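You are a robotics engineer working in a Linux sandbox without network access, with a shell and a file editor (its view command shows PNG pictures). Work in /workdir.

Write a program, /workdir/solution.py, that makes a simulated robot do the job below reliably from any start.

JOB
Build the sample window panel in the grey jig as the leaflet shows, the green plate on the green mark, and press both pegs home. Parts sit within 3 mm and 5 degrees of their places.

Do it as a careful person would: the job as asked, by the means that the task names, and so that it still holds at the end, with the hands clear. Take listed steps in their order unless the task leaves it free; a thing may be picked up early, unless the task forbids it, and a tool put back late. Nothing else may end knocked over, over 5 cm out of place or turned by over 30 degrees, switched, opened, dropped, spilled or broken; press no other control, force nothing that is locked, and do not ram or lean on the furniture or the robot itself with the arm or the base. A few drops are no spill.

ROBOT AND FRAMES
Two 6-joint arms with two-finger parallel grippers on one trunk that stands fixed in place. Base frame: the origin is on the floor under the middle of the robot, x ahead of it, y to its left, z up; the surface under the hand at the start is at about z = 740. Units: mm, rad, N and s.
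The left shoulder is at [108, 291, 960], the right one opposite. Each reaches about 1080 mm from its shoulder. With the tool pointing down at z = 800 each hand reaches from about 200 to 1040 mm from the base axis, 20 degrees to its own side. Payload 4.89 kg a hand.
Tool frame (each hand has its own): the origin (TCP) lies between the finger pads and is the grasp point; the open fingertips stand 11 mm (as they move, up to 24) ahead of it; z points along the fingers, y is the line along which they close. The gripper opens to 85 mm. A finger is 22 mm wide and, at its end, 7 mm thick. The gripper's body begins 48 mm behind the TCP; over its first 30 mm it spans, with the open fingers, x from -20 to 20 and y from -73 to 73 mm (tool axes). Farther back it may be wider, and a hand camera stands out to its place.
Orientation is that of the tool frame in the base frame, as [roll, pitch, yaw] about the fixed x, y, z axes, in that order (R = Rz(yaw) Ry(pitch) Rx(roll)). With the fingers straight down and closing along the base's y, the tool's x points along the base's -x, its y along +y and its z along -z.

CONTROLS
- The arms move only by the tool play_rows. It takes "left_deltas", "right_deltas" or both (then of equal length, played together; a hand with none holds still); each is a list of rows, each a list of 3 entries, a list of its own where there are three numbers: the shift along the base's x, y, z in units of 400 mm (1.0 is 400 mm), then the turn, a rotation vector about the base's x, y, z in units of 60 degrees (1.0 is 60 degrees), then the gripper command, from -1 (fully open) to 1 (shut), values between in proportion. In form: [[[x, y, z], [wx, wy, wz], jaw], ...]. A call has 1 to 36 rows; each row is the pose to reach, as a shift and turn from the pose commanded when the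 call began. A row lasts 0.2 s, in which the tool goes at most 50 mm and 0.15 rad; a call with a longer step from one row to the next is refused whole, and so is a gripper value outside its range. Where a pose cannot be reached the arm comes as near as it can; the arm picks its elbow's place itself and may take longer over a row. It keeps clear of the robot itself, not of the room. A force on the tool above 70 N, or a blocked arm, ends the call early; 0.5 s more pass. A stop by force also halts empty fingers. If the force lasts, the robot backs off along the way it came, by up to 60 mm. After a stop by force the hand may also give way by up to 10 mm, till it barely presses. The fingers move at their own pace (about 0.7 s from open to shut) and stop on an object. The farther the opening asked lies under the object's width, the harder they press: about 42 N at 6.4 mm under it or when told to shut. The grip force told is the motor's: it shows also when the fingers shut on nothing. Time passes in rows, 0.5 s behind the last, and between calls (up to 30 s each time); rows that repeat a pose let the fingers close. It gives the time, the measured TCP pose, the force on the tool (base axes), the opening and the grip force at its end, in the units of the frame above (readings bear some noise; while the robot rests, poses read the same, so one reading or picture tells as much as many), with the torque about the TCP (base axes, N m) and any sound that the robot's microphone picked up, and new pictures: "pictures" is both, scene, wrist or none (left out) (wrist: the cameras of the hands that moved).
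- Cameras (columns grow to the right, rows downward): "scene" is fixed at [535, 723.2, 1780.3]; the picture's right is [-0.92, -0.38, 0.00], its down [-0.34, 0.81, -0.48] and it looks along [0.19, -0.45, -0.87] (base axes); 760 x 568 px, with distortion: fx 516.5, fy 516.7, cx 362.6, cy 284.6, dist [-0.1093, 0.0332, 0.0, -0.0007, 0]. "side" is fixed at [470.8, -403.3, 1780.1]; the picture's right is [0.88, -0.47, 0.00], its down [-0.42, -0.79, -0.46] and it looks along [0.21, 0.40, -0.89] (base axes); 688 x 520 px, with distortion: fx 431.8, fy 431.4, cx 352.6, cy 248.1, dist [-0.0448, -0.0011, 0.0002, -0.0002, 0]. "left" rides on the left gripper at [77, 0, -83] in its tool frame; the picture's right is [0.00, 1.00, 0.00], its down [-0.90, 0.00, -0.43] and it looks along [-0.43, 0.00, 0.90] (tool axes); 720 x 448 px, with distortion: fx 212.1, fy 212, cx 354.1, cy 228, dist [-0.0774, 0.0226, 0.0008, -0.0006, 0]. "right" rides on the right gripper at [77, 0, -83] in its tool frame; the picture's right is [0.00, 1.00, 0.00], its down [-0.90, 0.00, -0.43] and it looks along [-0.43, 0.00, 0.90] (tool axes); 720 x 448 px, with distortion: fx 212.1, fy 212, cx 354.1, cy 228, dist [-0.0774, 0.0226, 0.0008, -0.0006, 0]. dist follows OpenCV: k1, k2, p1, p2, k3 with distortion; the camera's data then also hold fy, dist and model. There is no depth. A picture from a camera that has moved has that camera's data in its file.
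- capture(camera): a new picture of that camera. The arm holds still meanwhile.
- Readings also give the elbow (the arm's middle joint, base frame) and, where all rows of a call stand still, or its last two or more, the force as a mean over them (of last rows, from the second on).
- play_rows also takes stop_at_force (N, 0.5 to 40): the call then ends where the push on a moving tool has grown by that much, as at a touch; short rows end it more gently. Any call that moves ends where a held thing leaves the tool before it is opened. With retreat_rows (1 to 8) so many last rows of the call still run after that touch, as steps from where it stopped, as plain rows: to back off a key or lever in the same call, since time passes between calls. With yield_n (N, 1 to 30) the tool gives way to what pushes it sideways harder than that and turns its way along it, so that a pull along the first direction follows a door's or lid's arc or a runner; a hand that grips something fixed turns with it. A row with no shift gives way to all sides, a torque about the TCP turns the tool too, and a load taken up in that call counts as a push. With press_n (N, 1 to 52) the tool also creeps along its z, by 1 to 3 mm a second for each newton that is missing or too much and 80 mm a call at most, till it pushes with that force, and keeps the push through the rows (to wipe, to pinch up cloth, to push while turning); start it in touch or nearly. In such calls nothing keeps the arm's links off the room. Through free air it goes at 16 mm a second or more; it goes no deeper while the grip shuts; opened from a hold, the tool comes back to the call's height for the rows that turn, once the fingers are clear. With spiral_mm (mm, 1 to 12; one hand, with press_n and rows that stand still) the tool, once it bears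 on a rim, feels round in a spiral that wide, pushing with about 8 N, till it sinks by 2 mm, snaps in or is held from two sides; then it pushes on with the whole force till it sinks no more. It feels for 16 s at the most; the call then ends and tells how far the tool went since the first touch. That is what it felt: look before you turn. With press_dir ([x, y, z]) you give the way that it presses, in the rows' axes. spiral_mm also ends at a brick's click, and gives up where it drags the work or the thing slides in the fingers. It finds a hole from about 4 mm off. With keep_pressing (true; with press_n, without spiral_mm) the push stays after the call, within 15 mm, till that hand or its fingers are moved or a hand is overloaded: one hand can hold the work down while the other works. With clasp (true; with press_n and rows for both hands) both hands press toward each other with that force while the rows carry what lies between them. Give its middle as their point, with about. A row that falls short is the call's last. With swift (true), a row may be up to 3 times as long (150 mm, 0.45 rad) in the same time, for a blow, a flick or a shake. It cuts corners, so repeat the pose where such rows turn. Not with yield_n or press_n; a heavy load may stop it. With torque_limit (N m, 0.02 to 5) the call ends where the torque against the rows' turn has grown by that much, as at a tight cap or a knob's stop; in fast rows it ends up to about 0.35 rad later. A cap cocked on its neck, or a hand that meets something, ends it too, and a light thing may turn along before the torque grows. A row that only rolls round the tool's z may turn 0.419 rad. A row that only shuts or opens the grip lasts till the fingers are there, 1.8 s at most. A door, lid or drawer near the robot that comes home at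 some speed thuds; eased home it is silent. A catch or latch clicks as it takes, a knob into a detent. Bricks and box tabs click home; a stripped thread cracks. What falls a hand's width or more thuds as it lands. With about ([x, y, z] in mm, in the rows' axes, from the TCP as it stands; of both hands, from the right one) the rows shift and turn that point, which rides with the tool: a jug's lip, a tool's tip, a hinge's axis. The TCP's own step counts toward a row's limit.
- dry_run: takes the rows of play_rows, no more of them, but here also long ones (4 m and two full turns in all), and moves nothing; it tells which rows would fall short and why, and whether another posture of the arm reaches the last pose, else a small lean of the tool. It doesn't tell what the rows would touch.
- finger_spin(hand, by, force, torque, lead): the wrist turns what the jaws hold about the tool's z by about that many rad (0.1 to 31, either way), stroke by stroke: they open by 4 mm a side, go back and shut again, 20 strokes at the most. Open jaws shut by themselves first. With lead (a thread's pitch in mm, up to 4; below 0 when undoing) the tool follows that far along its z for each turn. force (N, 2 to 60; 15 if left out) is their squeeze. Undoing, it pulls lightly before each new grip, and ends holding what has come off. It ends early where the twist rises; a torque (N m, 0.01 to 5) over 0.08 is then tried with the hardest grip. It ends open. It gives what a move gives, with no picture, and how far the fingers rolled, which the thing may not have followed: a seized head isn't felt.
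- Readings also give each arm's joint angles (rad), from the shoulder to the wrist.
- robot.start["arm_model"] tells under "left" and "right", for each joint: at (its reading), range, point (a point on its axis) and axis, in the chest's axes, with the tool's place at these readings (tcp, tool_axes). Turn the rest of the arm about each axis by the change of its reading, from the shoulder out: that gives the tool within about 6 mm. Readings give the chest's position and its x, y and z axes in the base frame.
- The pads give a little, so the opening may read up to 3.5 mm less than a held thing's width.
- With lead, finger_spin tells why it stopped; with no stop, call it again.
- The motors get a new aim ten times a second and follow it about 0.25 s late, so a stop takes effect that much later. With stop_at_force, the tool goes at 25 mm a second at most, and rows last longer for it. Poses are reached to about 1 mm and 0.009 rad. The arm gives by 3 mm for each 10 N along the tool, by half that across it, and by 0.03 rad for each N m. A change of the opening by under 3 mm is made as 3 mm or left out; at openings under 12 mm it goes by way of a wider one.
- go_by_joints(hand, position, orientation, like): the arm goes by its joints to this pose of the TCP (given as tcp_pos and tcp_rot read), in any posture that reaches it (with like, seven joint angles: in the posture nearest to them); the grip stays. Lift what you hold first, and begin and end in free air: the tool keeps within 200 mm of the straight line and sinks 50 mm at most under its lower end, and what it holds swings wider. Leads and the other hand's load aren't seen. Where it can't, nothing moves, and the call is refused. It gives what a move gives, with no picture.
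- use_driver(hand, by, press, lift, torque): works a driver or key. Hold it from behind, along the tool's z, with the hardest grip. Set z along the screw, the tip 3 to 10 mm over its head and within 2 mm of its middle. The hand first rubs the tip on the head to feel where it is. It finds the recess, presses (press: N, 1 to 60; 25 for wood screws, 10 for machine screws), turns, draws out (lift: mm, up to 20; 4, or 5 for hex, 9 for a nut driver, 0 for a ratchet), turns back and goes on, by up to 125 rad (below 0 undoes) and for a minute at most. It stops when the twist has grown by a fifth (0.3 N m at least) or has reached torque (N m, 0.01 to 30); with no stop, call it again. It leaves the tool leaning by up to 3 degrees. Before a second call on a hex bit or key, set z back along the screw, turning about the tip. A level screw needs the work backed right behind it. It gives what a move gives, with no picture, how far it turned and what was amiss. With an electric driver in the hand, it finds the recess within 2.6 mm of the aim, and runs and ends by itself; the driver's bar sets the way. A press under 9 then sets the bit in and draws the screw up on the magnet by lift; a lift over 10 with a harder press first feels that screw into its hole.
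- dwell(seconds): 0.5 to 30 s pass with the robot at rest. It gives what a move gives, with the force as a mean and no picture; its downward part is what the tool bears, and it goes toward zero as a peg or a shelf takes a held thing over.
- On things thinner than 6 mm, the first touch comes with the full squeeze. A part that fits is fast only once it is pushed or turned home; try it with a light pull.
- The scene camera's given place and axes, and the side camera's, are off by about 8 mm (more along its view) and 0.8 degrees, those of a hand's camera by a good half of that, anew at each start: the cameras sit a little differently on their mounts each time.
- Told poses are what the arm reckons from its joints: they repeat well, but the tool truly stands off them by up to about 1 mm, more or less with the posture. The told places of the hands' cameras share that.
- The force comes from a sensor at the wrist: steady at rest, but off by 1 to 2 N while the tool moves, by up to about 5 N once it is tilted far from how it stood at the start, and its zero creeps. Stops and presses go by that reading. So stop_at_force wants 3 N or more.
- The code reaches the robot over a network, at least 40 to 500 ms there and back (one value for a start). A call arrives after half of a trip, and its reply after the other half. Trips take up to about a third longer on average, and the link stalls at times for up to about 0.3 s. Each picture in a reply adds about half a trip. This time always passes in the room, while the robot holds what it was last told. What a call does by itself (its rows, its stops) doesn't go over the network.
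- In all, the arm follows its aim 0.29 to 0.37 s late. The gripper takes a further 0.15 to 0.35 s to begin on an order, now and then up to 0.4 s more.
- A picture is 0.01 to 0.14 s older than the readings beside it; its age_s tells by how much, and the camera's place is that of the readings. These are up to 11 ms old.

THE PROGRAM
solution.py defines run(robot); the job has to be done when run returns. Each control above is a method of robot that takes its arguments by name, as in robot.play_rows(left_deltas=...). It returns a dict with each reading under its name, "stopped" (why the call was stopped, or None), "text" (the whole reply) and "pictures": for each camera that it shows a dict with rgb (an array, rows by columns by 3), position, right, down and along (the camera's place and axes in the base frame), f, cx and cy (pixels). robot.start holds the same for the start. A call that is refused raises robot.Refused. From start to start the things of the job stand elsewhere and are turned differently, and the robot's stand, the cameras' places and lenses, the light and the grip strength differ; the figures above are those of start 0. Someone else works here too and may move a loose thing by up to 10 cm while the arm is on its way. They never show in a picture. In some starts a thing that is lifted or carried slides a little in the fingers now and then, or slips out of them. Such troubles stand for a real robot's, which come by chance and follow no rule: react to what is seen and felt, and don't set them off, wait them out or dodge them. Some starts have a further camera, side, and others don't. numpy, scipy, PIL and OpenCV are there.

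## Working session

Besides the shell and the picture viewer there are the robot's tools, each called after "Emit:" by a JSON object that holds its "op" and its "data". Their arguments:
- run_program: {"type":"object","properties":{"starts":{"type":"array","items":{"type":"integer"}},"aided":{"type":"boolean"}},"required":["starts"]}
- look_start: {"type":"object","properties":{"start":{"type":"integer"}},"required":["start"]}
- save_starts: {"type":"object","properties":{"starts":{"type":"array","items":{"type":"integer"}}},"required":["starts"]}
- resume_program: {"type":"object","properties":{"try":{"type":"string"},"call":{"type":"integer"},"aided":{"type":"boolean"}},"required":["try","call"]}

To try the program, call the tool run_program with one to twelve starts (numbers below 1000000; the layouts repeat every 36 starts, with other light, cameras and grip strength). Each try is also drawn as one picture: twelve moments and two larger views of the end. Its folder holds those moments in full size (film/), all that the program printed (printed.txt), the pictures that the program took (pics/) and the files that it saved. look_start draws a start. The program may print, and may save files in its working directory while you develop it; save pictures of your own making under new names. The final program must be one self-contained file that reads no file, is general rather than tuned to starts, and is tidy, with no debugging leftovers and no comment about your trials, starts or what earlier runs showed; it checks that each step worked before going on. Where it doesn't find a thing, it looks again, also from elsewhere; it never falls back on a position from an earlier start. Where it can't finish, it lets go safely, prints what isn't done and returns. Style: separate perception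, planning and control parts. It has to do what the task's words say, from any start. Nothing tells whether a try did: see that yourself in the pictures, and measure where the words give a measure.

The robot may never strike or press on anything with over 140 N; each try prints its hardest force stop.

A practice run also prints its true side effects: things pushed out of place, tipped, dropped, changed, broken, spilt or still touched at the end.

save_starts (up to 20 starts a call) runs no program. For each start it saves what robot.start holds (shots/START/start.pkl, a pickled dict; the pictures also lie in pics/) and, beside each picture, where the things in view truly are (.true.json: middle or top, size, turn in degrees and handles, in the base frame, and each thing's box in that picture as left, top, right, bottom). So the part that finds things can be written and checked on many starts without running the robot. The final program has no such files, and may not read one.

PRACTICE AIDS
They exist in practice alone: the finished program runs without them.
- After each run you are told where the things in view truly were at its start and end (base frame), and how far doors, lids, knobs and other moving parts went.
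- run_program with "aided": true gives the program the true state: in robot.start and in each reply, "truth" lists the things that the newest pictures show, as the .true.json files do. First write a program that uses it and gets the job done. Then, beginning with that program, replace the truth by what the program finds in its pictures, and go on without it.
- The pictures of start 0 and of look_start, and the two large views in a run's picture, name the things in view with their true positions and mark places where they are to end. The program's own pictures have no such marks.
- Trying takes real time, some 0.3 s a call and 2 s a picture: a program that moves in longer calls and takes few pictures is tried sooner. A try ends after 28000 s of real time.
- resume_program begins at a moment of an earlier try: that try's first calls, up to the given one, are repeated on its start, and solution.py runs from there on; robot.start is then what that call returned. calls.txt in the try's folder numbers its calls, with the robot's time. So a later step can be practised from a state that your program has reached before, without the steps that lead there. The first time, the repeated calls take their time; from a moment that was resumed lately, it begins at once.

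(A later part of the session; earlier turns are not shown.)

View /workdir/tmp/a.png

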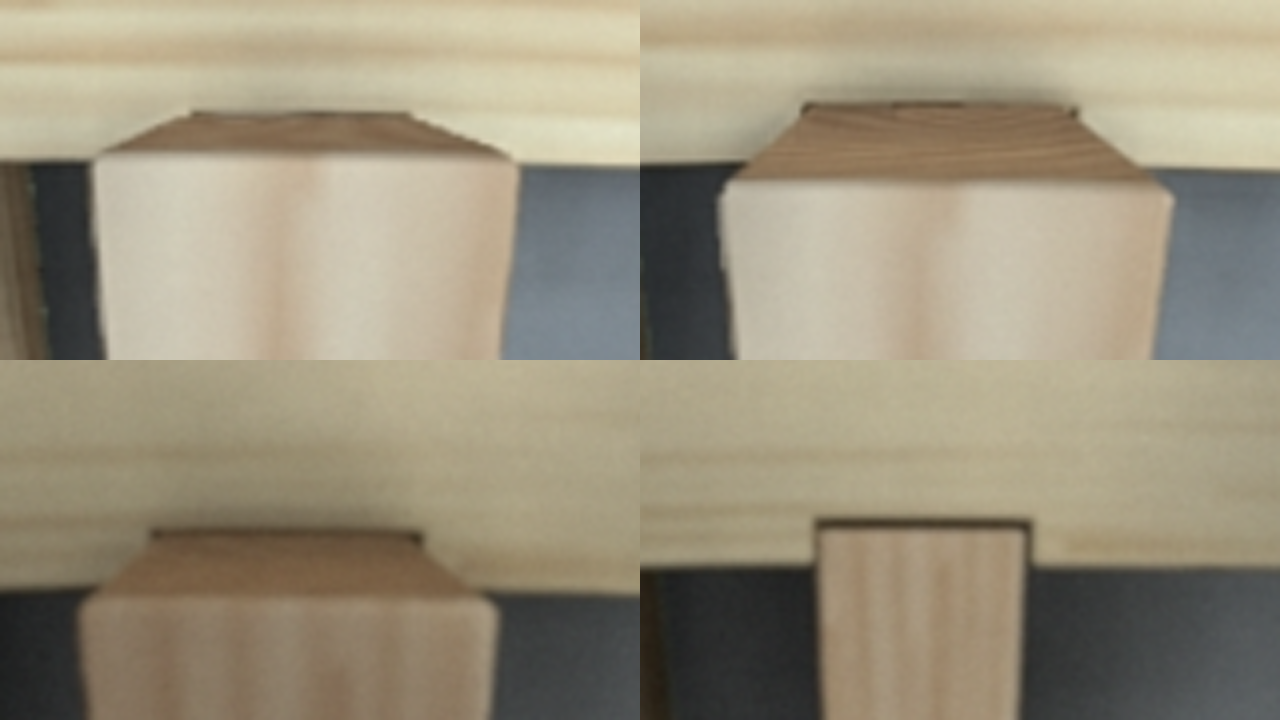

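```bash
cd /workdir && wc -l src/*.py && cat build.sh && cat src/a_geometry.py src/b_models.py
```

```text
  119 src/a_geometry.py
  167 src/b_models.py
  163 src/c_vision.py
  145 src/d_search.py
  118 src/e_scene.py
   71 src/f_kinematics.py
  203 src/g_planning.py
  114 src/m_control.py
  166 src/n_skills.py
   79 src/z_job.py
 1345 total
#!/bin/bash
# build.sh [extra dev files appended after the job]
cd /workdir; cat src/[a-z]_*.py "$@" > solution.py; python3 -c "import ast;ast.parse(open('/workdir/solution.py').read())"
"""Builds the sample window panel in its jig: plates, studs, trimmers, insulation, board and pegs.

Parts of this file: geometry and models, perception, planning, control, and the job itself.
Lengths are in mm, angles in rad, poses are 4 x 4 matrices in the base frame unless said otherwise.
"""
import functools
import itertools
from collections import namedtuple

import cv2
import numpy as np
from scipy.spatial.transform import Rotation

# ======================================================================================
# Geometry
# ======================================================================================

X, Y, Z = np.eye(3)
DOWN = np.diag([-1.0, 1.0, -1.0])  # the tool pointing down, its camera toward the robot
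rad = np.radians
norm = np.linalg.norm


def expm(vector):
    return Rotation.from_rotvec(vector).as_matrix()


def logm(matrix):
    return Rotation.from_matrix(matrix[:3, :3]).as_rotvec()


def pose(position=(0, 0, 0), rotation=np.eye(3)):
    out = np.eye(4)
    out[:3, :3], out[:3, 3] = rotation, position
    return out


def flat_pose(x, y, z, yaw=0.0):
    return pose((x, y, z), expm(Z * yaw))


def inv(T):
    return pose(-T[:3, 3] @ T[:3, :3], T[:3, :3].T)


def rigid(T):
    """T without the rounding errors that long products gather."""
    return pose(T[:3, 3], expm(logm(T)))


def apply(T, points):
    return np.asarray(points, float) @ T[:3, :3].T + T[:3, 3]


def shifted(T, offset):
    return pose(T[:3, 3] + offset, T[:3, :3])


def nudged(T, step):
    """T shifted by step[:3] and turned about its own origin by the rotation vector step[3:]."""
    return pose(T[:3, 3] + step[:3], expm(step[3:]) @ T[:3, :3])


def difference(T, reference):
    """The step that nudges reference onto T."""
    return np.r_[T[:3, 3] - reference[:3, 3], logm(T[:3, :3] @ reference[:3, :3].T)]


def yaw_of(T):
    return np.arctan2(T[1, 0], T[0, 0])


def wrap(angle):
    return (angle + np.pi) % (2 * np.pi) - np.pi


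def unit(vector):
    return vector / np.maximum(norm(vector, axis=-1, keepdims=True), 1e-9)


def turn_between(a, b):
    """The shortest rotation vector that takes direction a to direction b."""
    axis = np.cross(a, b)
    return unit(axis) * np.arctan2(norm(axis), a @ b)


def box(x, y, z):
    """An axis-aligned box from three (low, high) ranges, as its two extreme corners."""
    return np.sort(np.array([x, y, z], float), axis=1).T


def box_distance(boxes, points):
    """Signed distance of each point to the nearest of the boxes."""
    gaps = np.maximum(boxes[:, None, 0] - points, points - boxes[:, None, 1])
    return (norm(np.maximum(gaps, 0), axis=2) + np.minimum(gaps.max(2), 0)).min(0)


def surface_points(boxes, spacing):
    """Points on the faces of the boxes, at most spacing apart."""
    clouds = []
    for low, high in boxes:
        ticks = [np.linspace(a, b, int(np.ceil((b - a) / spacing)) + 1) for a, b in zip(low, high)]
        grid = np.stack(np.meshgrid(*ticks), -1).reshape(-1, 3)
        clouds.append(grid[((grid == low) | (grid == high)).any(1)])
    return np.concatenate(clouds)


def sight_blocked(boxes, eye, points):
    """Which of the points are hidden from the eye by one of the boxes."""
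    rays = points - eye
    scale = 1 / np.where(np.abs(rays) < 1e-9, 1e-9, rays)
    hidden = np.zeros(len(points), bool)
    for low, high in boxes:
        a, b = (low - eye) * scale, (high - eye) * scale
        enter, leave = np.minimum(a, b).max(1), np.maximum(a, b).min(1)
        hidden |= (enter < leave) & (enter < 1) & (leave > 0)
    return hidden


# ======================================================================================
# Models of the things (each in its own frame: origin in the middle, x along it, z up)
# ======================================================================================

TIMBER_WIDTH, TIMBER_HEIGHT = 38.0, 63.0
NOTCH_WIDTH, NOTCH_DEPTH = 39.2, 8.0
PLATE_AT, STUD_AT, TRIMMER_AT, BAY_AT = 161.0, 81.0, 75.0, 118.0  # from the panel's middle
JIG_THICKNESS, BOARD_THICKNESS = 18.0, 9.0
PEG_LENGTH, PEG_HEAD_LENGTH, PEG_HEAD_RADIUS, PEG_SHANK_RADIUS = 41.0, 12.0, 10.5, 6.0


class Shape:
    """The visible edges of a thing, as closely spaced samples, and its bulk, as boxes."""

    def __init__(self, size, boxes):
        self.size = np.array(size, float)
        self.boxes = np.array(boxes, float).reshape(-1, 2, 3)
        self.hull = np.array([[self.boxes[:, 0].min(0), self.boxes[:, 1].max(0)]])
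        self.samples = np.zeros((0, 4, 3))  # point, tangent, normals of the two faces that meet
        self.tags = np.zeros(0, "U8")

    def bulk(self):
        return surface_points(self.hull, 22)

    def add_edge(self, a, b, face, other_face, tag, spacing=4.0, margin=1.5):
        a, b = np.array(a, float), np.array(b, float)
        length, tangent = norm(b - a), unit(b - a)
        count = max(2, int(length / spacing))
        for s in np.linspace(margin, length - margin, count):
            self._add([a + tangent * s, tangent, face, other_face], tag)

    def add_outline(self, corners, z, face, tag, walls=True, **options):
        """A closed outline at height z, with the material on its left."""
        for a, b in zip(corners, np.roll(corners, -1, axis=0)):
            wall = np.cross(unit(np.r_[np.subtract(b, a), 0]), Z) if walls else face
            self.add_edge([*a, z], [*b, z], face, wall, tag, **options)

    def add_hole(self, x, y, z, radius):
        for angle in np.linspace(0, 2 * np.pi, 16, endpoint=False):
            out = np.array([np.cos(angle), np.sin(angle), 0])
            self._add([np.array([x, y, z]) + radius * out, np.cross(out, Z), Z, -out], "hole")

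    def _add(self, sample, tag):
        self.samples = np.concatenate([self.samples, [sample]])
        self.tags = np.append(self.tags, tag)

    def edges_from(self, eye):
        """Points, tangents and tags of the edges that face an eye (given in the shape's frame)."""
        points, tangents, face, other_face = self.samples.transpose(1, 0, 2)
        sight = unit(eye - points)
        first, second = (face * sight).sum(1), (other_face * sight).sum(1)
        shown = np.maximum(first, second) > 0.08
        return points[shown], tangents[shown], self.tags[shown]


def rectangle(x, y):
    return np.array([(x[0], y[0]), (x[1], y[0]), (x[1], y[1]), (x[0], y[1])], float)


def beam_shape(length, width, height, notch_at=None):
    """A beam; with notch_at it has two notches in its +y face, that far from its middle."""
    x, y, z = length / 2, width / 2, height / 2
    floor = y - NOTCH_DEPTH
    outline, boxes = [(-x, -y), (x, -y), (x, y)], [box((-x, x), (-y, y), (-z, z))]
    if notch_at:
        inner, outer = notch_at - NOTCH_WIDTH / 2, notch_at + NOTCH_WIDTH / 2
        outline += [(outer, y), (outer, floor), (inner, floor), (inner, y),
                    (-inner, y), (-inner, floor), (-outer, floor), (-outer, y)]
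        boxes = [box((-x, x), (-y, floor), (-z, z))]
        boxes += [box(span, (-y, y), (-z, z)) for span in ((-x, -outer), (-inner, inner), (outer, x))]
    outline = np.array(outline + [(-x, y)])
    shape = Shape((length, width, height), boxes)
    shape.add_outline(outline, z, Z, "top")
    shape.add_outline(outline, -z, -Z, "bottom", spacing=6.0)
    for before, corner, after in zip(np.roll(outline, 1, 0), outline, np.roll(outline, -1, 0)):
        a, b = unit(np.r_[corner - before, 0]), unit(np.r_[after - corner, 0])
        if np.cross(a, b)[2] > 0:
            shape.add_edge([*corner, -z], [*corner, z], np.cross(a, Z), np.cross(b, Z), "upright",
                           spacing=6.0, margin=4.0)
    return shape


def plate_shape():
    shape = beam_shape(240.0, TIMBER_WIDTH, TIMBER_HEIGHT, STUD_AT)
    shape.add_hole(0, 0, TIMBER_HEIGHT / 2, 6.0)
    return shape


def board_shape():
    x, y, z, window_x, window_y = 180.0, 100.0, BOARD_THICKNESS / 2, 55.5, 61.5
    boxes = [box((s * window_x, s * x), (-y, y), (-z, z)) for s in (-1, 1)]
    boxes += [box((-x, x), (s * window_y, s * y), (-z, z)) for s in (-1, 1)]
    shape = Shape((2 * x, 2 * y, 2 * z), boxes)
    shape.add_outline(rectangle((-x, x), (-y, y)), z, Z, "top", spacing=6.0)
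    shape.add_outline(rectangle((-window_x, window_x), (-window_y, window_y))[::-1], z, Z, "top")
    for s in (-1, 1):
        shape.add_hole(s * PLATE_AT, 0, z, 6.3)
    return shape


def jig_shape():
    """The jig; its origin is on its floor, and its +y end bears the green mark."""
    boxes = [box((-139, 139), (-199, 199), (-JIG_THICKNESS, 0))]
    for sx in (-1, 1):
        for sy in (-1, 1):
            boxes += [box((sx * 120.5, sx * 136), (sy * 127, sy * 196), (0, 24)),
                      box((sx * 87, sx * 136), (sy * 180.5, sy * 196), (0, 24)),
                      box((sx * 103, sx * 136), (sy * 127, sy * 141.5), (0, 24))]
    shape = Shape((278, 398, 0), boxes)
    for s in (-1, 1):
        shape.add_edge((s * 139, -120, 0), (s * 139, 120, 0), Z, Z, "rim", spacing=6.0)
        shape.add_outline(rectangle((-134.7, -115.7), (s * 60 - 25.3, s * 60 + 25.3)), 0, Z, "label", walls=False)
    shape.add_outline(rectangle((-99.8, 99.5), (142.0, 178.8)), 0, Z, "mark", walls=False)
    shape.add_outline(rectangle((-100.1, 100.2), (-180.0, -142.7)), 0, Z, "mark", walls=False)
    return shape


def leaflet_shape():
    """The room that the leaflet and its pallet take up behind the jig, in the jig's frame."""
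    steps = [box((258 + 0.7 * (z - 32), 600), (-225, 225), (z, z + 15)) for z in range(32, 300, 15)]
    return Shape((342, 450, 330), [box((258, 600), (-240, 240), (-JIG_THICKNESS, 32))] + steps)


def finger_tip(opening):
    """How far the fingertips stand ahead of the TCP."""
    return np.sqrt(57.5 ** 2 - (opening / 2 - 5.5) ** 2) - 33.0


def gripper_boxes(opening):
    """The bulk of the fingers, their links and the palm, in the tool frame."""
    tip, y = finger_tip(opening), opening / 2
    boxes = [box((-32, 32), (-42, 42), (-140, -72)), box((-20, 20), (-45, 45), (-80, -50))]
    for s in (-1, 1):
        boxes += [box((-11, 11), (s * y, s * (y + 8)), (tip - 38, tip)),
                  box((-8, 8), (s * y, s * (y + 13)), (tip - 38, tip - 17)),
                  box((-18, 18), (s * y, s * (y + 15)), (tip - 55, tip - 37)),
                  box((-14, 14), (s * y, s * (y + 32)), (-90, tip - 44)),
                  box((-20, 20), (s * (y / 2 + 2), s * (y + 15)), (-90, tip - 50))]
    return np.array(boxes)


@functools.lru_cache(maxsize=None)
def hand_bulk(opening):
    """Points on the surface of the whole hand, with its camera, in the tool frame."""
    fittings = [box((64, 104), (-15, 15), (-116, -75)), box((32, 70), (-6, 6), (-135, -98)),
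                box((-58, -30), (-20, 20), (-122, -72))]
    return np.concatenate([surface_points(gripper_boxes(opening)[2:], 11), surface_points(fittings, 20),
                           surface_points(gripper_boxes(opening)[:2], 20)])


PLATE = plate_shape()
STUD = beam_shape(298.6, TIMBER_WIDTH, TIMBER_HEIGHT, TRIMMER_AT)
TRIMMER = beam_shape(139.0, TIMBER_WIDTH, TIMBER_HEIGHT)
BLOCK = beam_shape(122.0, 46.0, 61.0)
BOARD = board_shape()
JIG = jig_shape()
LEAFLET = leaflet_shape()


class Body:
    """A shape at a pose."""

    def __init__(self, shape, T):
        self.shape, self.T = shape, T
```

```bash
cd /workdir && cat src/c_vision.py src/d_search.py
```

```text
# ======================================================================================
# Perception: pictures, and fitting the models' edges to them
# ======================================================================================

class Mount:
    """How a camera truly sits relative to the place told for it, how its arm's poses are off, and its colour cast."""

    def __init__(self):
        self.T, self.arm_error = np.eye(4), np.eye(4)
        self.balance = np.ones(3, np.float32)


class View:
    """A picture with its camera. A hand camera's view also knows the tool's pose and opening."""

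    def __init__(self, picture, mount, told_tool=None, opening=85.0):
        self.image = cv2.GaussianBlur(np.asarray(picture["rgb"], np.float32), (0, 0), 0.6)
        u, _, vt = np.linalg.svd(np.array([picture["right"], picture["down"], picture["along"]], float).T)
        self.told = pose(picture["position"], u @ vt)
        self.focal = np.array([picture["f"], picture.get("fy", picture["f"])], float)
        self.centre = np.array([picture["cx"], picture["cy"]], float)
        self.dist = np.array(picture.get("dist", np.zeros(5)), float)
        self.mount, self.told_tool, self.opening = mount, told_tool, opening

    @property
    def T(self):
        return self.mount.arm_error @ self.told @ self.mount.T

    @property
    def eye(self):
        return self.T[:3, 3]

    def lens(self, local):
        """Pixels of points given in the camera's frame; far off the picture for those behind it."""
        depth = np.maximum(local[..., 2], 1e-3)
        x, y = np.clip(local[..., 0] / depth, -4, 4), np.clip(local[..., 1] / depth, -4, 4)
        k1, k2, p1, p2, k3 = self.dist
        r2 = x * x + y * y
        gain = 1 + r2 * (k1 + r2 * (k2 + r2 * k3))
        bent = np.stack([x * gain + 2 * p1 * x * y + p2 * (r2 + 2 * x * x),
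                         y * gain + 2 * p2 * x * y + p1 * (r2 + 2 * y * y)], -1)
        return bent * self.focal + self.centre

    def project(self, points):
        return self.lens(apply(inv(self.T), points))

    def colours(self, pixels, interpolation=cv2.INTER_LINEAR):
        """Colours at a two-dimensional array of pixels."""
        return cv2.remap(self.image, pixels.astype(np.float32), None, interpolation, borderMode=cv2.BORDER_REPLICATE)

    def clear_of_gripper(self):
        """A mask of the pixels that show the room."""
        mask = np.zeros(self.image.shape[:2], np.uint8)
        mask[3:-3, 3:-3] = 1
        if self.told_tool is not None:
            steps = np.stack(np.meshgrid(*[np.linspace(0, 1, 3)] * 3), -1).reshape(-1, 3)
            for low, high in gripper_boxes(self.opening) + np.array([[-1.0], [1.0]]):
                pixels = self.project(apply(self.mount.arm_error @ self.told_tool, low + steps * (high - low)))
                cv2.fillConvexPoly(mask, cv2.convexHull(np.clip(pixels, -9e3, 9e3).astype(np.int32)), 0)
        return cv2.erode(mask, np.ones((5, 5), np.uint8))

    def shows(self, pixels):
        """Which pixels lie in the picture and are not covered by the gripper."""
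        if getattr(self, "_mask_for", None) is not self.mount.T:
            self._mask, self._mask_for = self.clear_of_gripper(), self.mount.T
        height, width = self._mask.shape
        column = np.clip(np.rint(pixels[..., 0]), 0, width - 1).astype(int)
        row = np.clip(np.rint(pixels[..., 1]), 0, height - 1).astype(int)
        return self._mask[row, column] > 0


def visible_edges(body, view, others=(), tags=None):
    """The edge samples of a body, in its own frame, that this view should show."""
    eye = apply(inv(body.T), view.eye)
    points, tangents, names = body.shape.edges_from(eye)
    world = apply(body.T, points)
    keep = view.shows(view.project(world))
    if tags:
        keep &= np.isin(names, tags)
    lifted = points + unit(eye - points) * 2.0
    keep &= ~sight_blocked(body.shape.boxes + np.array([[0.15], [-0.15]]), eye, lifted)
    for other in others:
        if other is not body and norm(other.T[:3, 3] - body.T[:3, 3]) < 600:
            local = inv(other.T)
            margin = np.array([[-2.0, -2.0, 0.5], [2.0, 2.0, 0.5]]) * (other.shape is not JIG)
            boxes = other.shape.boxes[other.shape is JIG:] + margin
            keep &= ~sight_blocked(boxes, apply(local, view.eye), apply(local, world))
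    return points[keep], tangents[keep], names[keep]


def edge_profiles(view, points, tangents, reach):
    """Pixels and picture normals of edge samples, and the colour contrast along those normals."""
    pixels = view.project(points)
    along = unit(view.project(points + tangents * 0.5) - pixels)
    normals = along[:, ::-1] * [1, -1]
    offsets = np.arange(-reach - 1.5, reach + 1.6, 0.5)
    lines = pixels[:, None] + normals[:, None] * offsets[:, None]
    colours = sum(view.colours(lines + along[:, None] * s, cv2.INTER_CUBIC) for s in (-1, 0, 1)) / 3
    contrast = norm(colours[:, 4:] - colours[:, :-4], axis=2) * view.shows(lines[:, 2:-2])
    return pixels, normals, offsets[2:-2], contrast


def match_edges(body, view, reach, others=(), tags=None):
    """Finds each visible edge sample in the picture, within reach pixels of where it is expected."""
    points, tangents, names = visible_edges(body, view, others, tags)
    if not len(points):
        return None
    pixels, normals, offsets, contrast = edge_profiles(view, apply(body.T, points),
                                                       tangents @ body.T[:3, :3].T, reach)
    before, middle, after = contrast[:, :-2], contrast[:, 1:-1], contrast[:, 2:]
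    peaks = (middle > before) & (middle >= after) & (before > 0) & (after > 0)
    liking = np.sqrt(middle) * peaks * np.exp(-0.5 * (offsets[1:-1] / reach) ** 2)
    best = (np.arange(len(points)), liking.argmax(1))
    a, b, c = before[best], middle[best], after[best]
    offset = offsets[1:-1][best[1]] + 0.25 * (a - c) / np.minimum(a - 2 * b + c, -1e-6)
    weight = np.clip((b - 8) / 32, 0, 1) * peaks[best]
    return dict(view=view, points=points, tangents=tangents, tags=names, normals=normals, weight=weight,
                pixels=pixels + normals * np.where(weight > 0, offset, 0)[:, None])


def edge_errors(body, match):
    """Pixel errors of matched edges, with their slopes by the body's pose and the camera's mount."""
    view = match["view"]
    world = apply(body.T, match["points"])
    local = apply(inv(view.T), world)
    pixels = view.lens(local)
    errors = ((pixels - match["pixels"]) * match["normals"]).sum(1)
    slope = np.stack([((view.lens(local + axis * 0.01) - pixels) * match["normals"]).sum(1) * 100
                      for axis in np.eye(3)], 1)
    in_base = slope @ view.T[:3, :3].T
    return errors, np.c_[in_base, np.cross(world - body.T[:3, 3], in_base), -slope, -np.cross(local, slope)]


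def fit_pose(body, views, doubt, reaches=(6, 3, 2), others=(), tags=None, mount=None):
    """Moves the body till its edges lie on those in the views, and tells what share of them do.

    doubt holds how far its present pose may be off, as three shifts and three turns in its own axes.
    Other bodies may hide it. A mount that is given is adjusted along with the pose.
    """
    prior = body.T
    mount_doubt = [5, 5, 10, 0.01, 0.01, 0.01] if mount else np.full(6, 1e-9)
    axes = np.eye(12)
    axes[:3, :3] = axes[3:6, 3:6] = prior[:3, :3]
    stiffness = axes @ np.diag(1 / np.r_[doubt, mount_doubt] ** 2) @ axes.T
    share = 0.0
    for reach in reaches:
        matches = list(filter(None, (match_edges(body, view, reach, others, tags) for view in views)))
        if sum(len(match["points"]) for match in matches) < 10:
            return 0.0
        weights = np.concatenate([match["weight"] for match in matches])
        for scale in (reach / 2, reach / 3, reach / 4, reach / 4):
            errors, slopes = map(np.concatenate, zip(*(edge_errors(body, match) for match in matches)))
            trust = weights / (1 + (errors / scale) ** 2) ** 2
            drift = np.r_[difference(body.T, prior), difference(mount.T, np.eye(4)) if mount else np.zeros(6)]
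            step = -np.linalg.solve(slopes.T @ (slopes * trust[:, None]) + stiffness,
                                    slopes.T @ (errors * trust) + stiffness @ drift)
            body.T = nudged(body.T, step[:6])
            if mount:
                mount.T = mount.T @ pose(step[6:9], expm(step[9:]))
        share = float(np.mean((np.abs(errors) < 1.0) & (weights > 0.15)))
    return share


# ======================================================================================
# Perception: searching the bench
# ======================================================================================

JIG_GREY = np.array([0.945, 1.0, 1.055])


def colours_at(view, points):
    """Balanced colours that a view shows at a two-dimensional array of points; NaN where it shows none."""
    pixels = view.project(points)
    colours = view.colours(pixels) * view.mount.balance
    colours[~view.shows(pixels) | (unit(view.eye - points)[..., 2] < 0.5)] = np.nan
    return colours


def patch(body, x, y, z, count=7):
    """A grid of points on a body."""
    grid = np.meshgrid(np.linspace(*x, count), np.linspace(*y, count), [z])
    return apply(body.T, np.stack(grid, -1)[:, :, 0])


def median_colour(views, points):
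    colours = np.concatenate([colours_at(view, points).reshape(-1, 3) for view in views])
    colours = colours[np.isfinite(colours[:, 0])]
    return np.median(colours, axis=0) if len(colours) else np.zeros(3)


def balance_colours(mount, views, jig):
    grey = median_colour(views, patch(jig, (-90, 90), (-110, 110), 0))
    mount.balance = (mount.balance * JIG_GREY * grey.mean() / grey).astype(np.float32)


def hues(colours):
    """How warm and how green colours are."""
    red, green, blue = np.moveaxis(colours, -1, 0)
    total = red + green + blue + 10
    return (red - blue) / total, (green - red) / total


def material_of(colour):
    warm, green = hues(colour)
    if green > 0.025:
        return "green" if warm > 0.02 else "paint"
    if warm > 0.15 and green < -0.07:
        return "brown"
    return "pine" if warm > 0.015 else "other"


def woodiness(colours):
    """Brightness, dimmed where the colour is too cool for wood or cork."""
    return colours.max(-1) * np.clip((hues(colours)[0] + 0.02) / 0.04, 0.3, 1)


def greenness(colours):
    return 600 * np.clip(hues(colours)[1], 0, 0.3)


class PlaneMap:
    """What all views agree on in a level plane: each cell holds the lowest value that any of them shows."""

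    def __init__(self, views, z, area, feature, known=(), cell=2.5):
        self.corner, self.cell, self.z = np.array([area[0][0], area[1][0]]), cell, z
        xs, ys = np.arange(*area[0], cell), np.arange(*area[1], cell)
        points = np.stack(np.broadcast_arrays(xs[:, None], ys[None, :], z), -1)
        self.values = np.full(points.shape[:2], np.nan, np.float32)
        for view in views:
            self.values = np.fmin(self.values, feature(colours_at(view, points)))
        for body in known:
            inside = box_distance(body.shape.boxes, apply(inv(body.T), points.reshape(-1, 3))) < 3
            self.values[inside.reshape(self.values.shape)] = 0

    def search(self, inside, outside, spacing, most, turn_step=rad(3)):
        """Poses at which all inside strips are high and all outside strips low, best first.

        Strips are (x range, y range) in the frame of the thing sought, which may be turned by half a turn.
        """
        strips = [np.stack(np.meshgrid(*[np.linspace(*span, int(np.clip(np.ptp(span) / 8, 2, 8))) for span in strip]),
                           -1).reshape(-1, 2) for strip in inside + outside]
        starts, sizes = np.cumsum([0] + [len(s) for s in strips[:-1]]), np.array([len(s) for s in strips])
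        samples = np.concatenate(strips)
        border = int(norm(samples, axis=1).max() / self.cell) + 2
        seen = np.pad(np.isfinite(self.values), border).astype(np.float32)
        values = np.pad(np.nan_to_num(self.values), border).astype(np.float32)
        solid = norm(samples[:starts[len(inside)]], axis=1).min() < 30
        likely = cv2.blur(values, (5, 5)) > 45 if solid else np.pad(np.ones(self.values.shape, bool), border)
        rows, columns = np.nonzero(likely & (seen > 0))
        if not solid:
            rows, columns = (v[(rows % 2 == 0) & (columns % 2 == 0)] for v in (rows, columns))
        centres = rows * values.shape[1] + columns
        best, best_yaw = np.zeros(len(centres)), np.zeros(len(centres))
        for yaw in np.arange(0, np.pi, turn_step):
            offsets = np.rint(samples @ expm(Z * yaw)[:2, :2].T / self.cell).astype(int) @ [values.shape[1], 1]
            cells = centres[:, None] + offsets
            counts = np.add.reduceat(seen.ravel()[cells], starts, axis=1)
            means = np.add.reduceat(values.ravel()[cells], starts, axis=1) / np.maximum(counts, 1)
            high, low = means[:, :len(inside)], means[:, len(inside):]
            score = 0.7 * (high.min(1) - low.max(1)) + 0.3 * (high.mean(1) - low.mean(1))
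            score = score / (high.mean(1) + 40) * ((counts / sizes).min(1) > 0.3)
            best, best_yaw = np.maximum(best, score), np.where(score > best, yaw, best_yaw)
        places = (np.c_[rows, columns] - border) * self.cell + self.corner
        found = []
        while len(found) < most and len(best) and best.max() > 0.08:
            i = best.argmax()
            found.append(flat_pose(*places[i], self.z, best_yaw[i]))
            best[norm(places - places[i], axis=1) < spacing] = 0
        return found

    def rectangles(self, length, width, most):
        """Poses of bright rectangles of this size."""
        x, y = length / 2, width / 2
        cuts = np.linspace(-x + 5, x - 5, 5)
        inside = [((a, b), (-y + 9, y - 9)) for a, b in zip(cuts, cuts[1:])]
        inside += [((-x + 5, x - 5), (s * (y - 6), s * (y - 4))) for s in (-1, 1)]
        inside += [((s * (x - 8), s * (x - 4)), (-y + 6, y - 6)) for s in (-1, 1)]
        outside = [((-x, x), (s * (y + 4), s * (y + 8))) for s in (-1, 1)]
        outside += [((s * (x + 4), s * (x + 9)), (-y + 4, y - 4)) for s in (-1, 1)]
        return self.search(inside, outside, 30, most)

    def boards(self, most):
        inside = [((s * 70, s * 172), (-92, 92)) for s in (-1, 1)] + [((-60, 60), (s * 68, s * 93)) for s in (-1, 1)]
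        outside = [((-170, 170), (s * 106, s * 112)) for s in (-1, 1)]
        outside += [((s * 186, s * 192), (-90, 90)) for s in (-1, 1)] + [((-48, 48), (-54, 54))]
        return self.search(inside, outside, 40, most)


def find_jig(views, floor_z):
    """The jig as these views show it, or None."""
    plane = PlaneMap(views, floor_z, ((300, 1150), (-500, 700)), greenness)
    best, best_share = None, 0.45
    for mark in plane.rectangles(200, 37, 3):
        for yaw in (0, np.pi):
            jig = Body(JIG, mark @ flat_pose(0, 0, 0, yaw) @ pose((0, -PLATE_AT, 0)))
            share = fit_pose(jig, views, [20, 20, 20, 0.02, 0.02, 0.1], (12, 8, 5, 3, 2))
            if share > best_share and len(visible_edges(jig, views[-1])[0]) > 150:
                best, best_share = jig, share
    return best


def calibrate(mount, views, jig):
    """Fits a hand camera's mount and the jig's pose to views of the jig from several sides."""
    share = fit_pose(jig, views, [10, 10, 10, 1e-4, 1e-4, 0.05], (14, 10, 6, 4, 2, 2), mount=mount)
    balance_colours(mount, views, jig)
    return share
```

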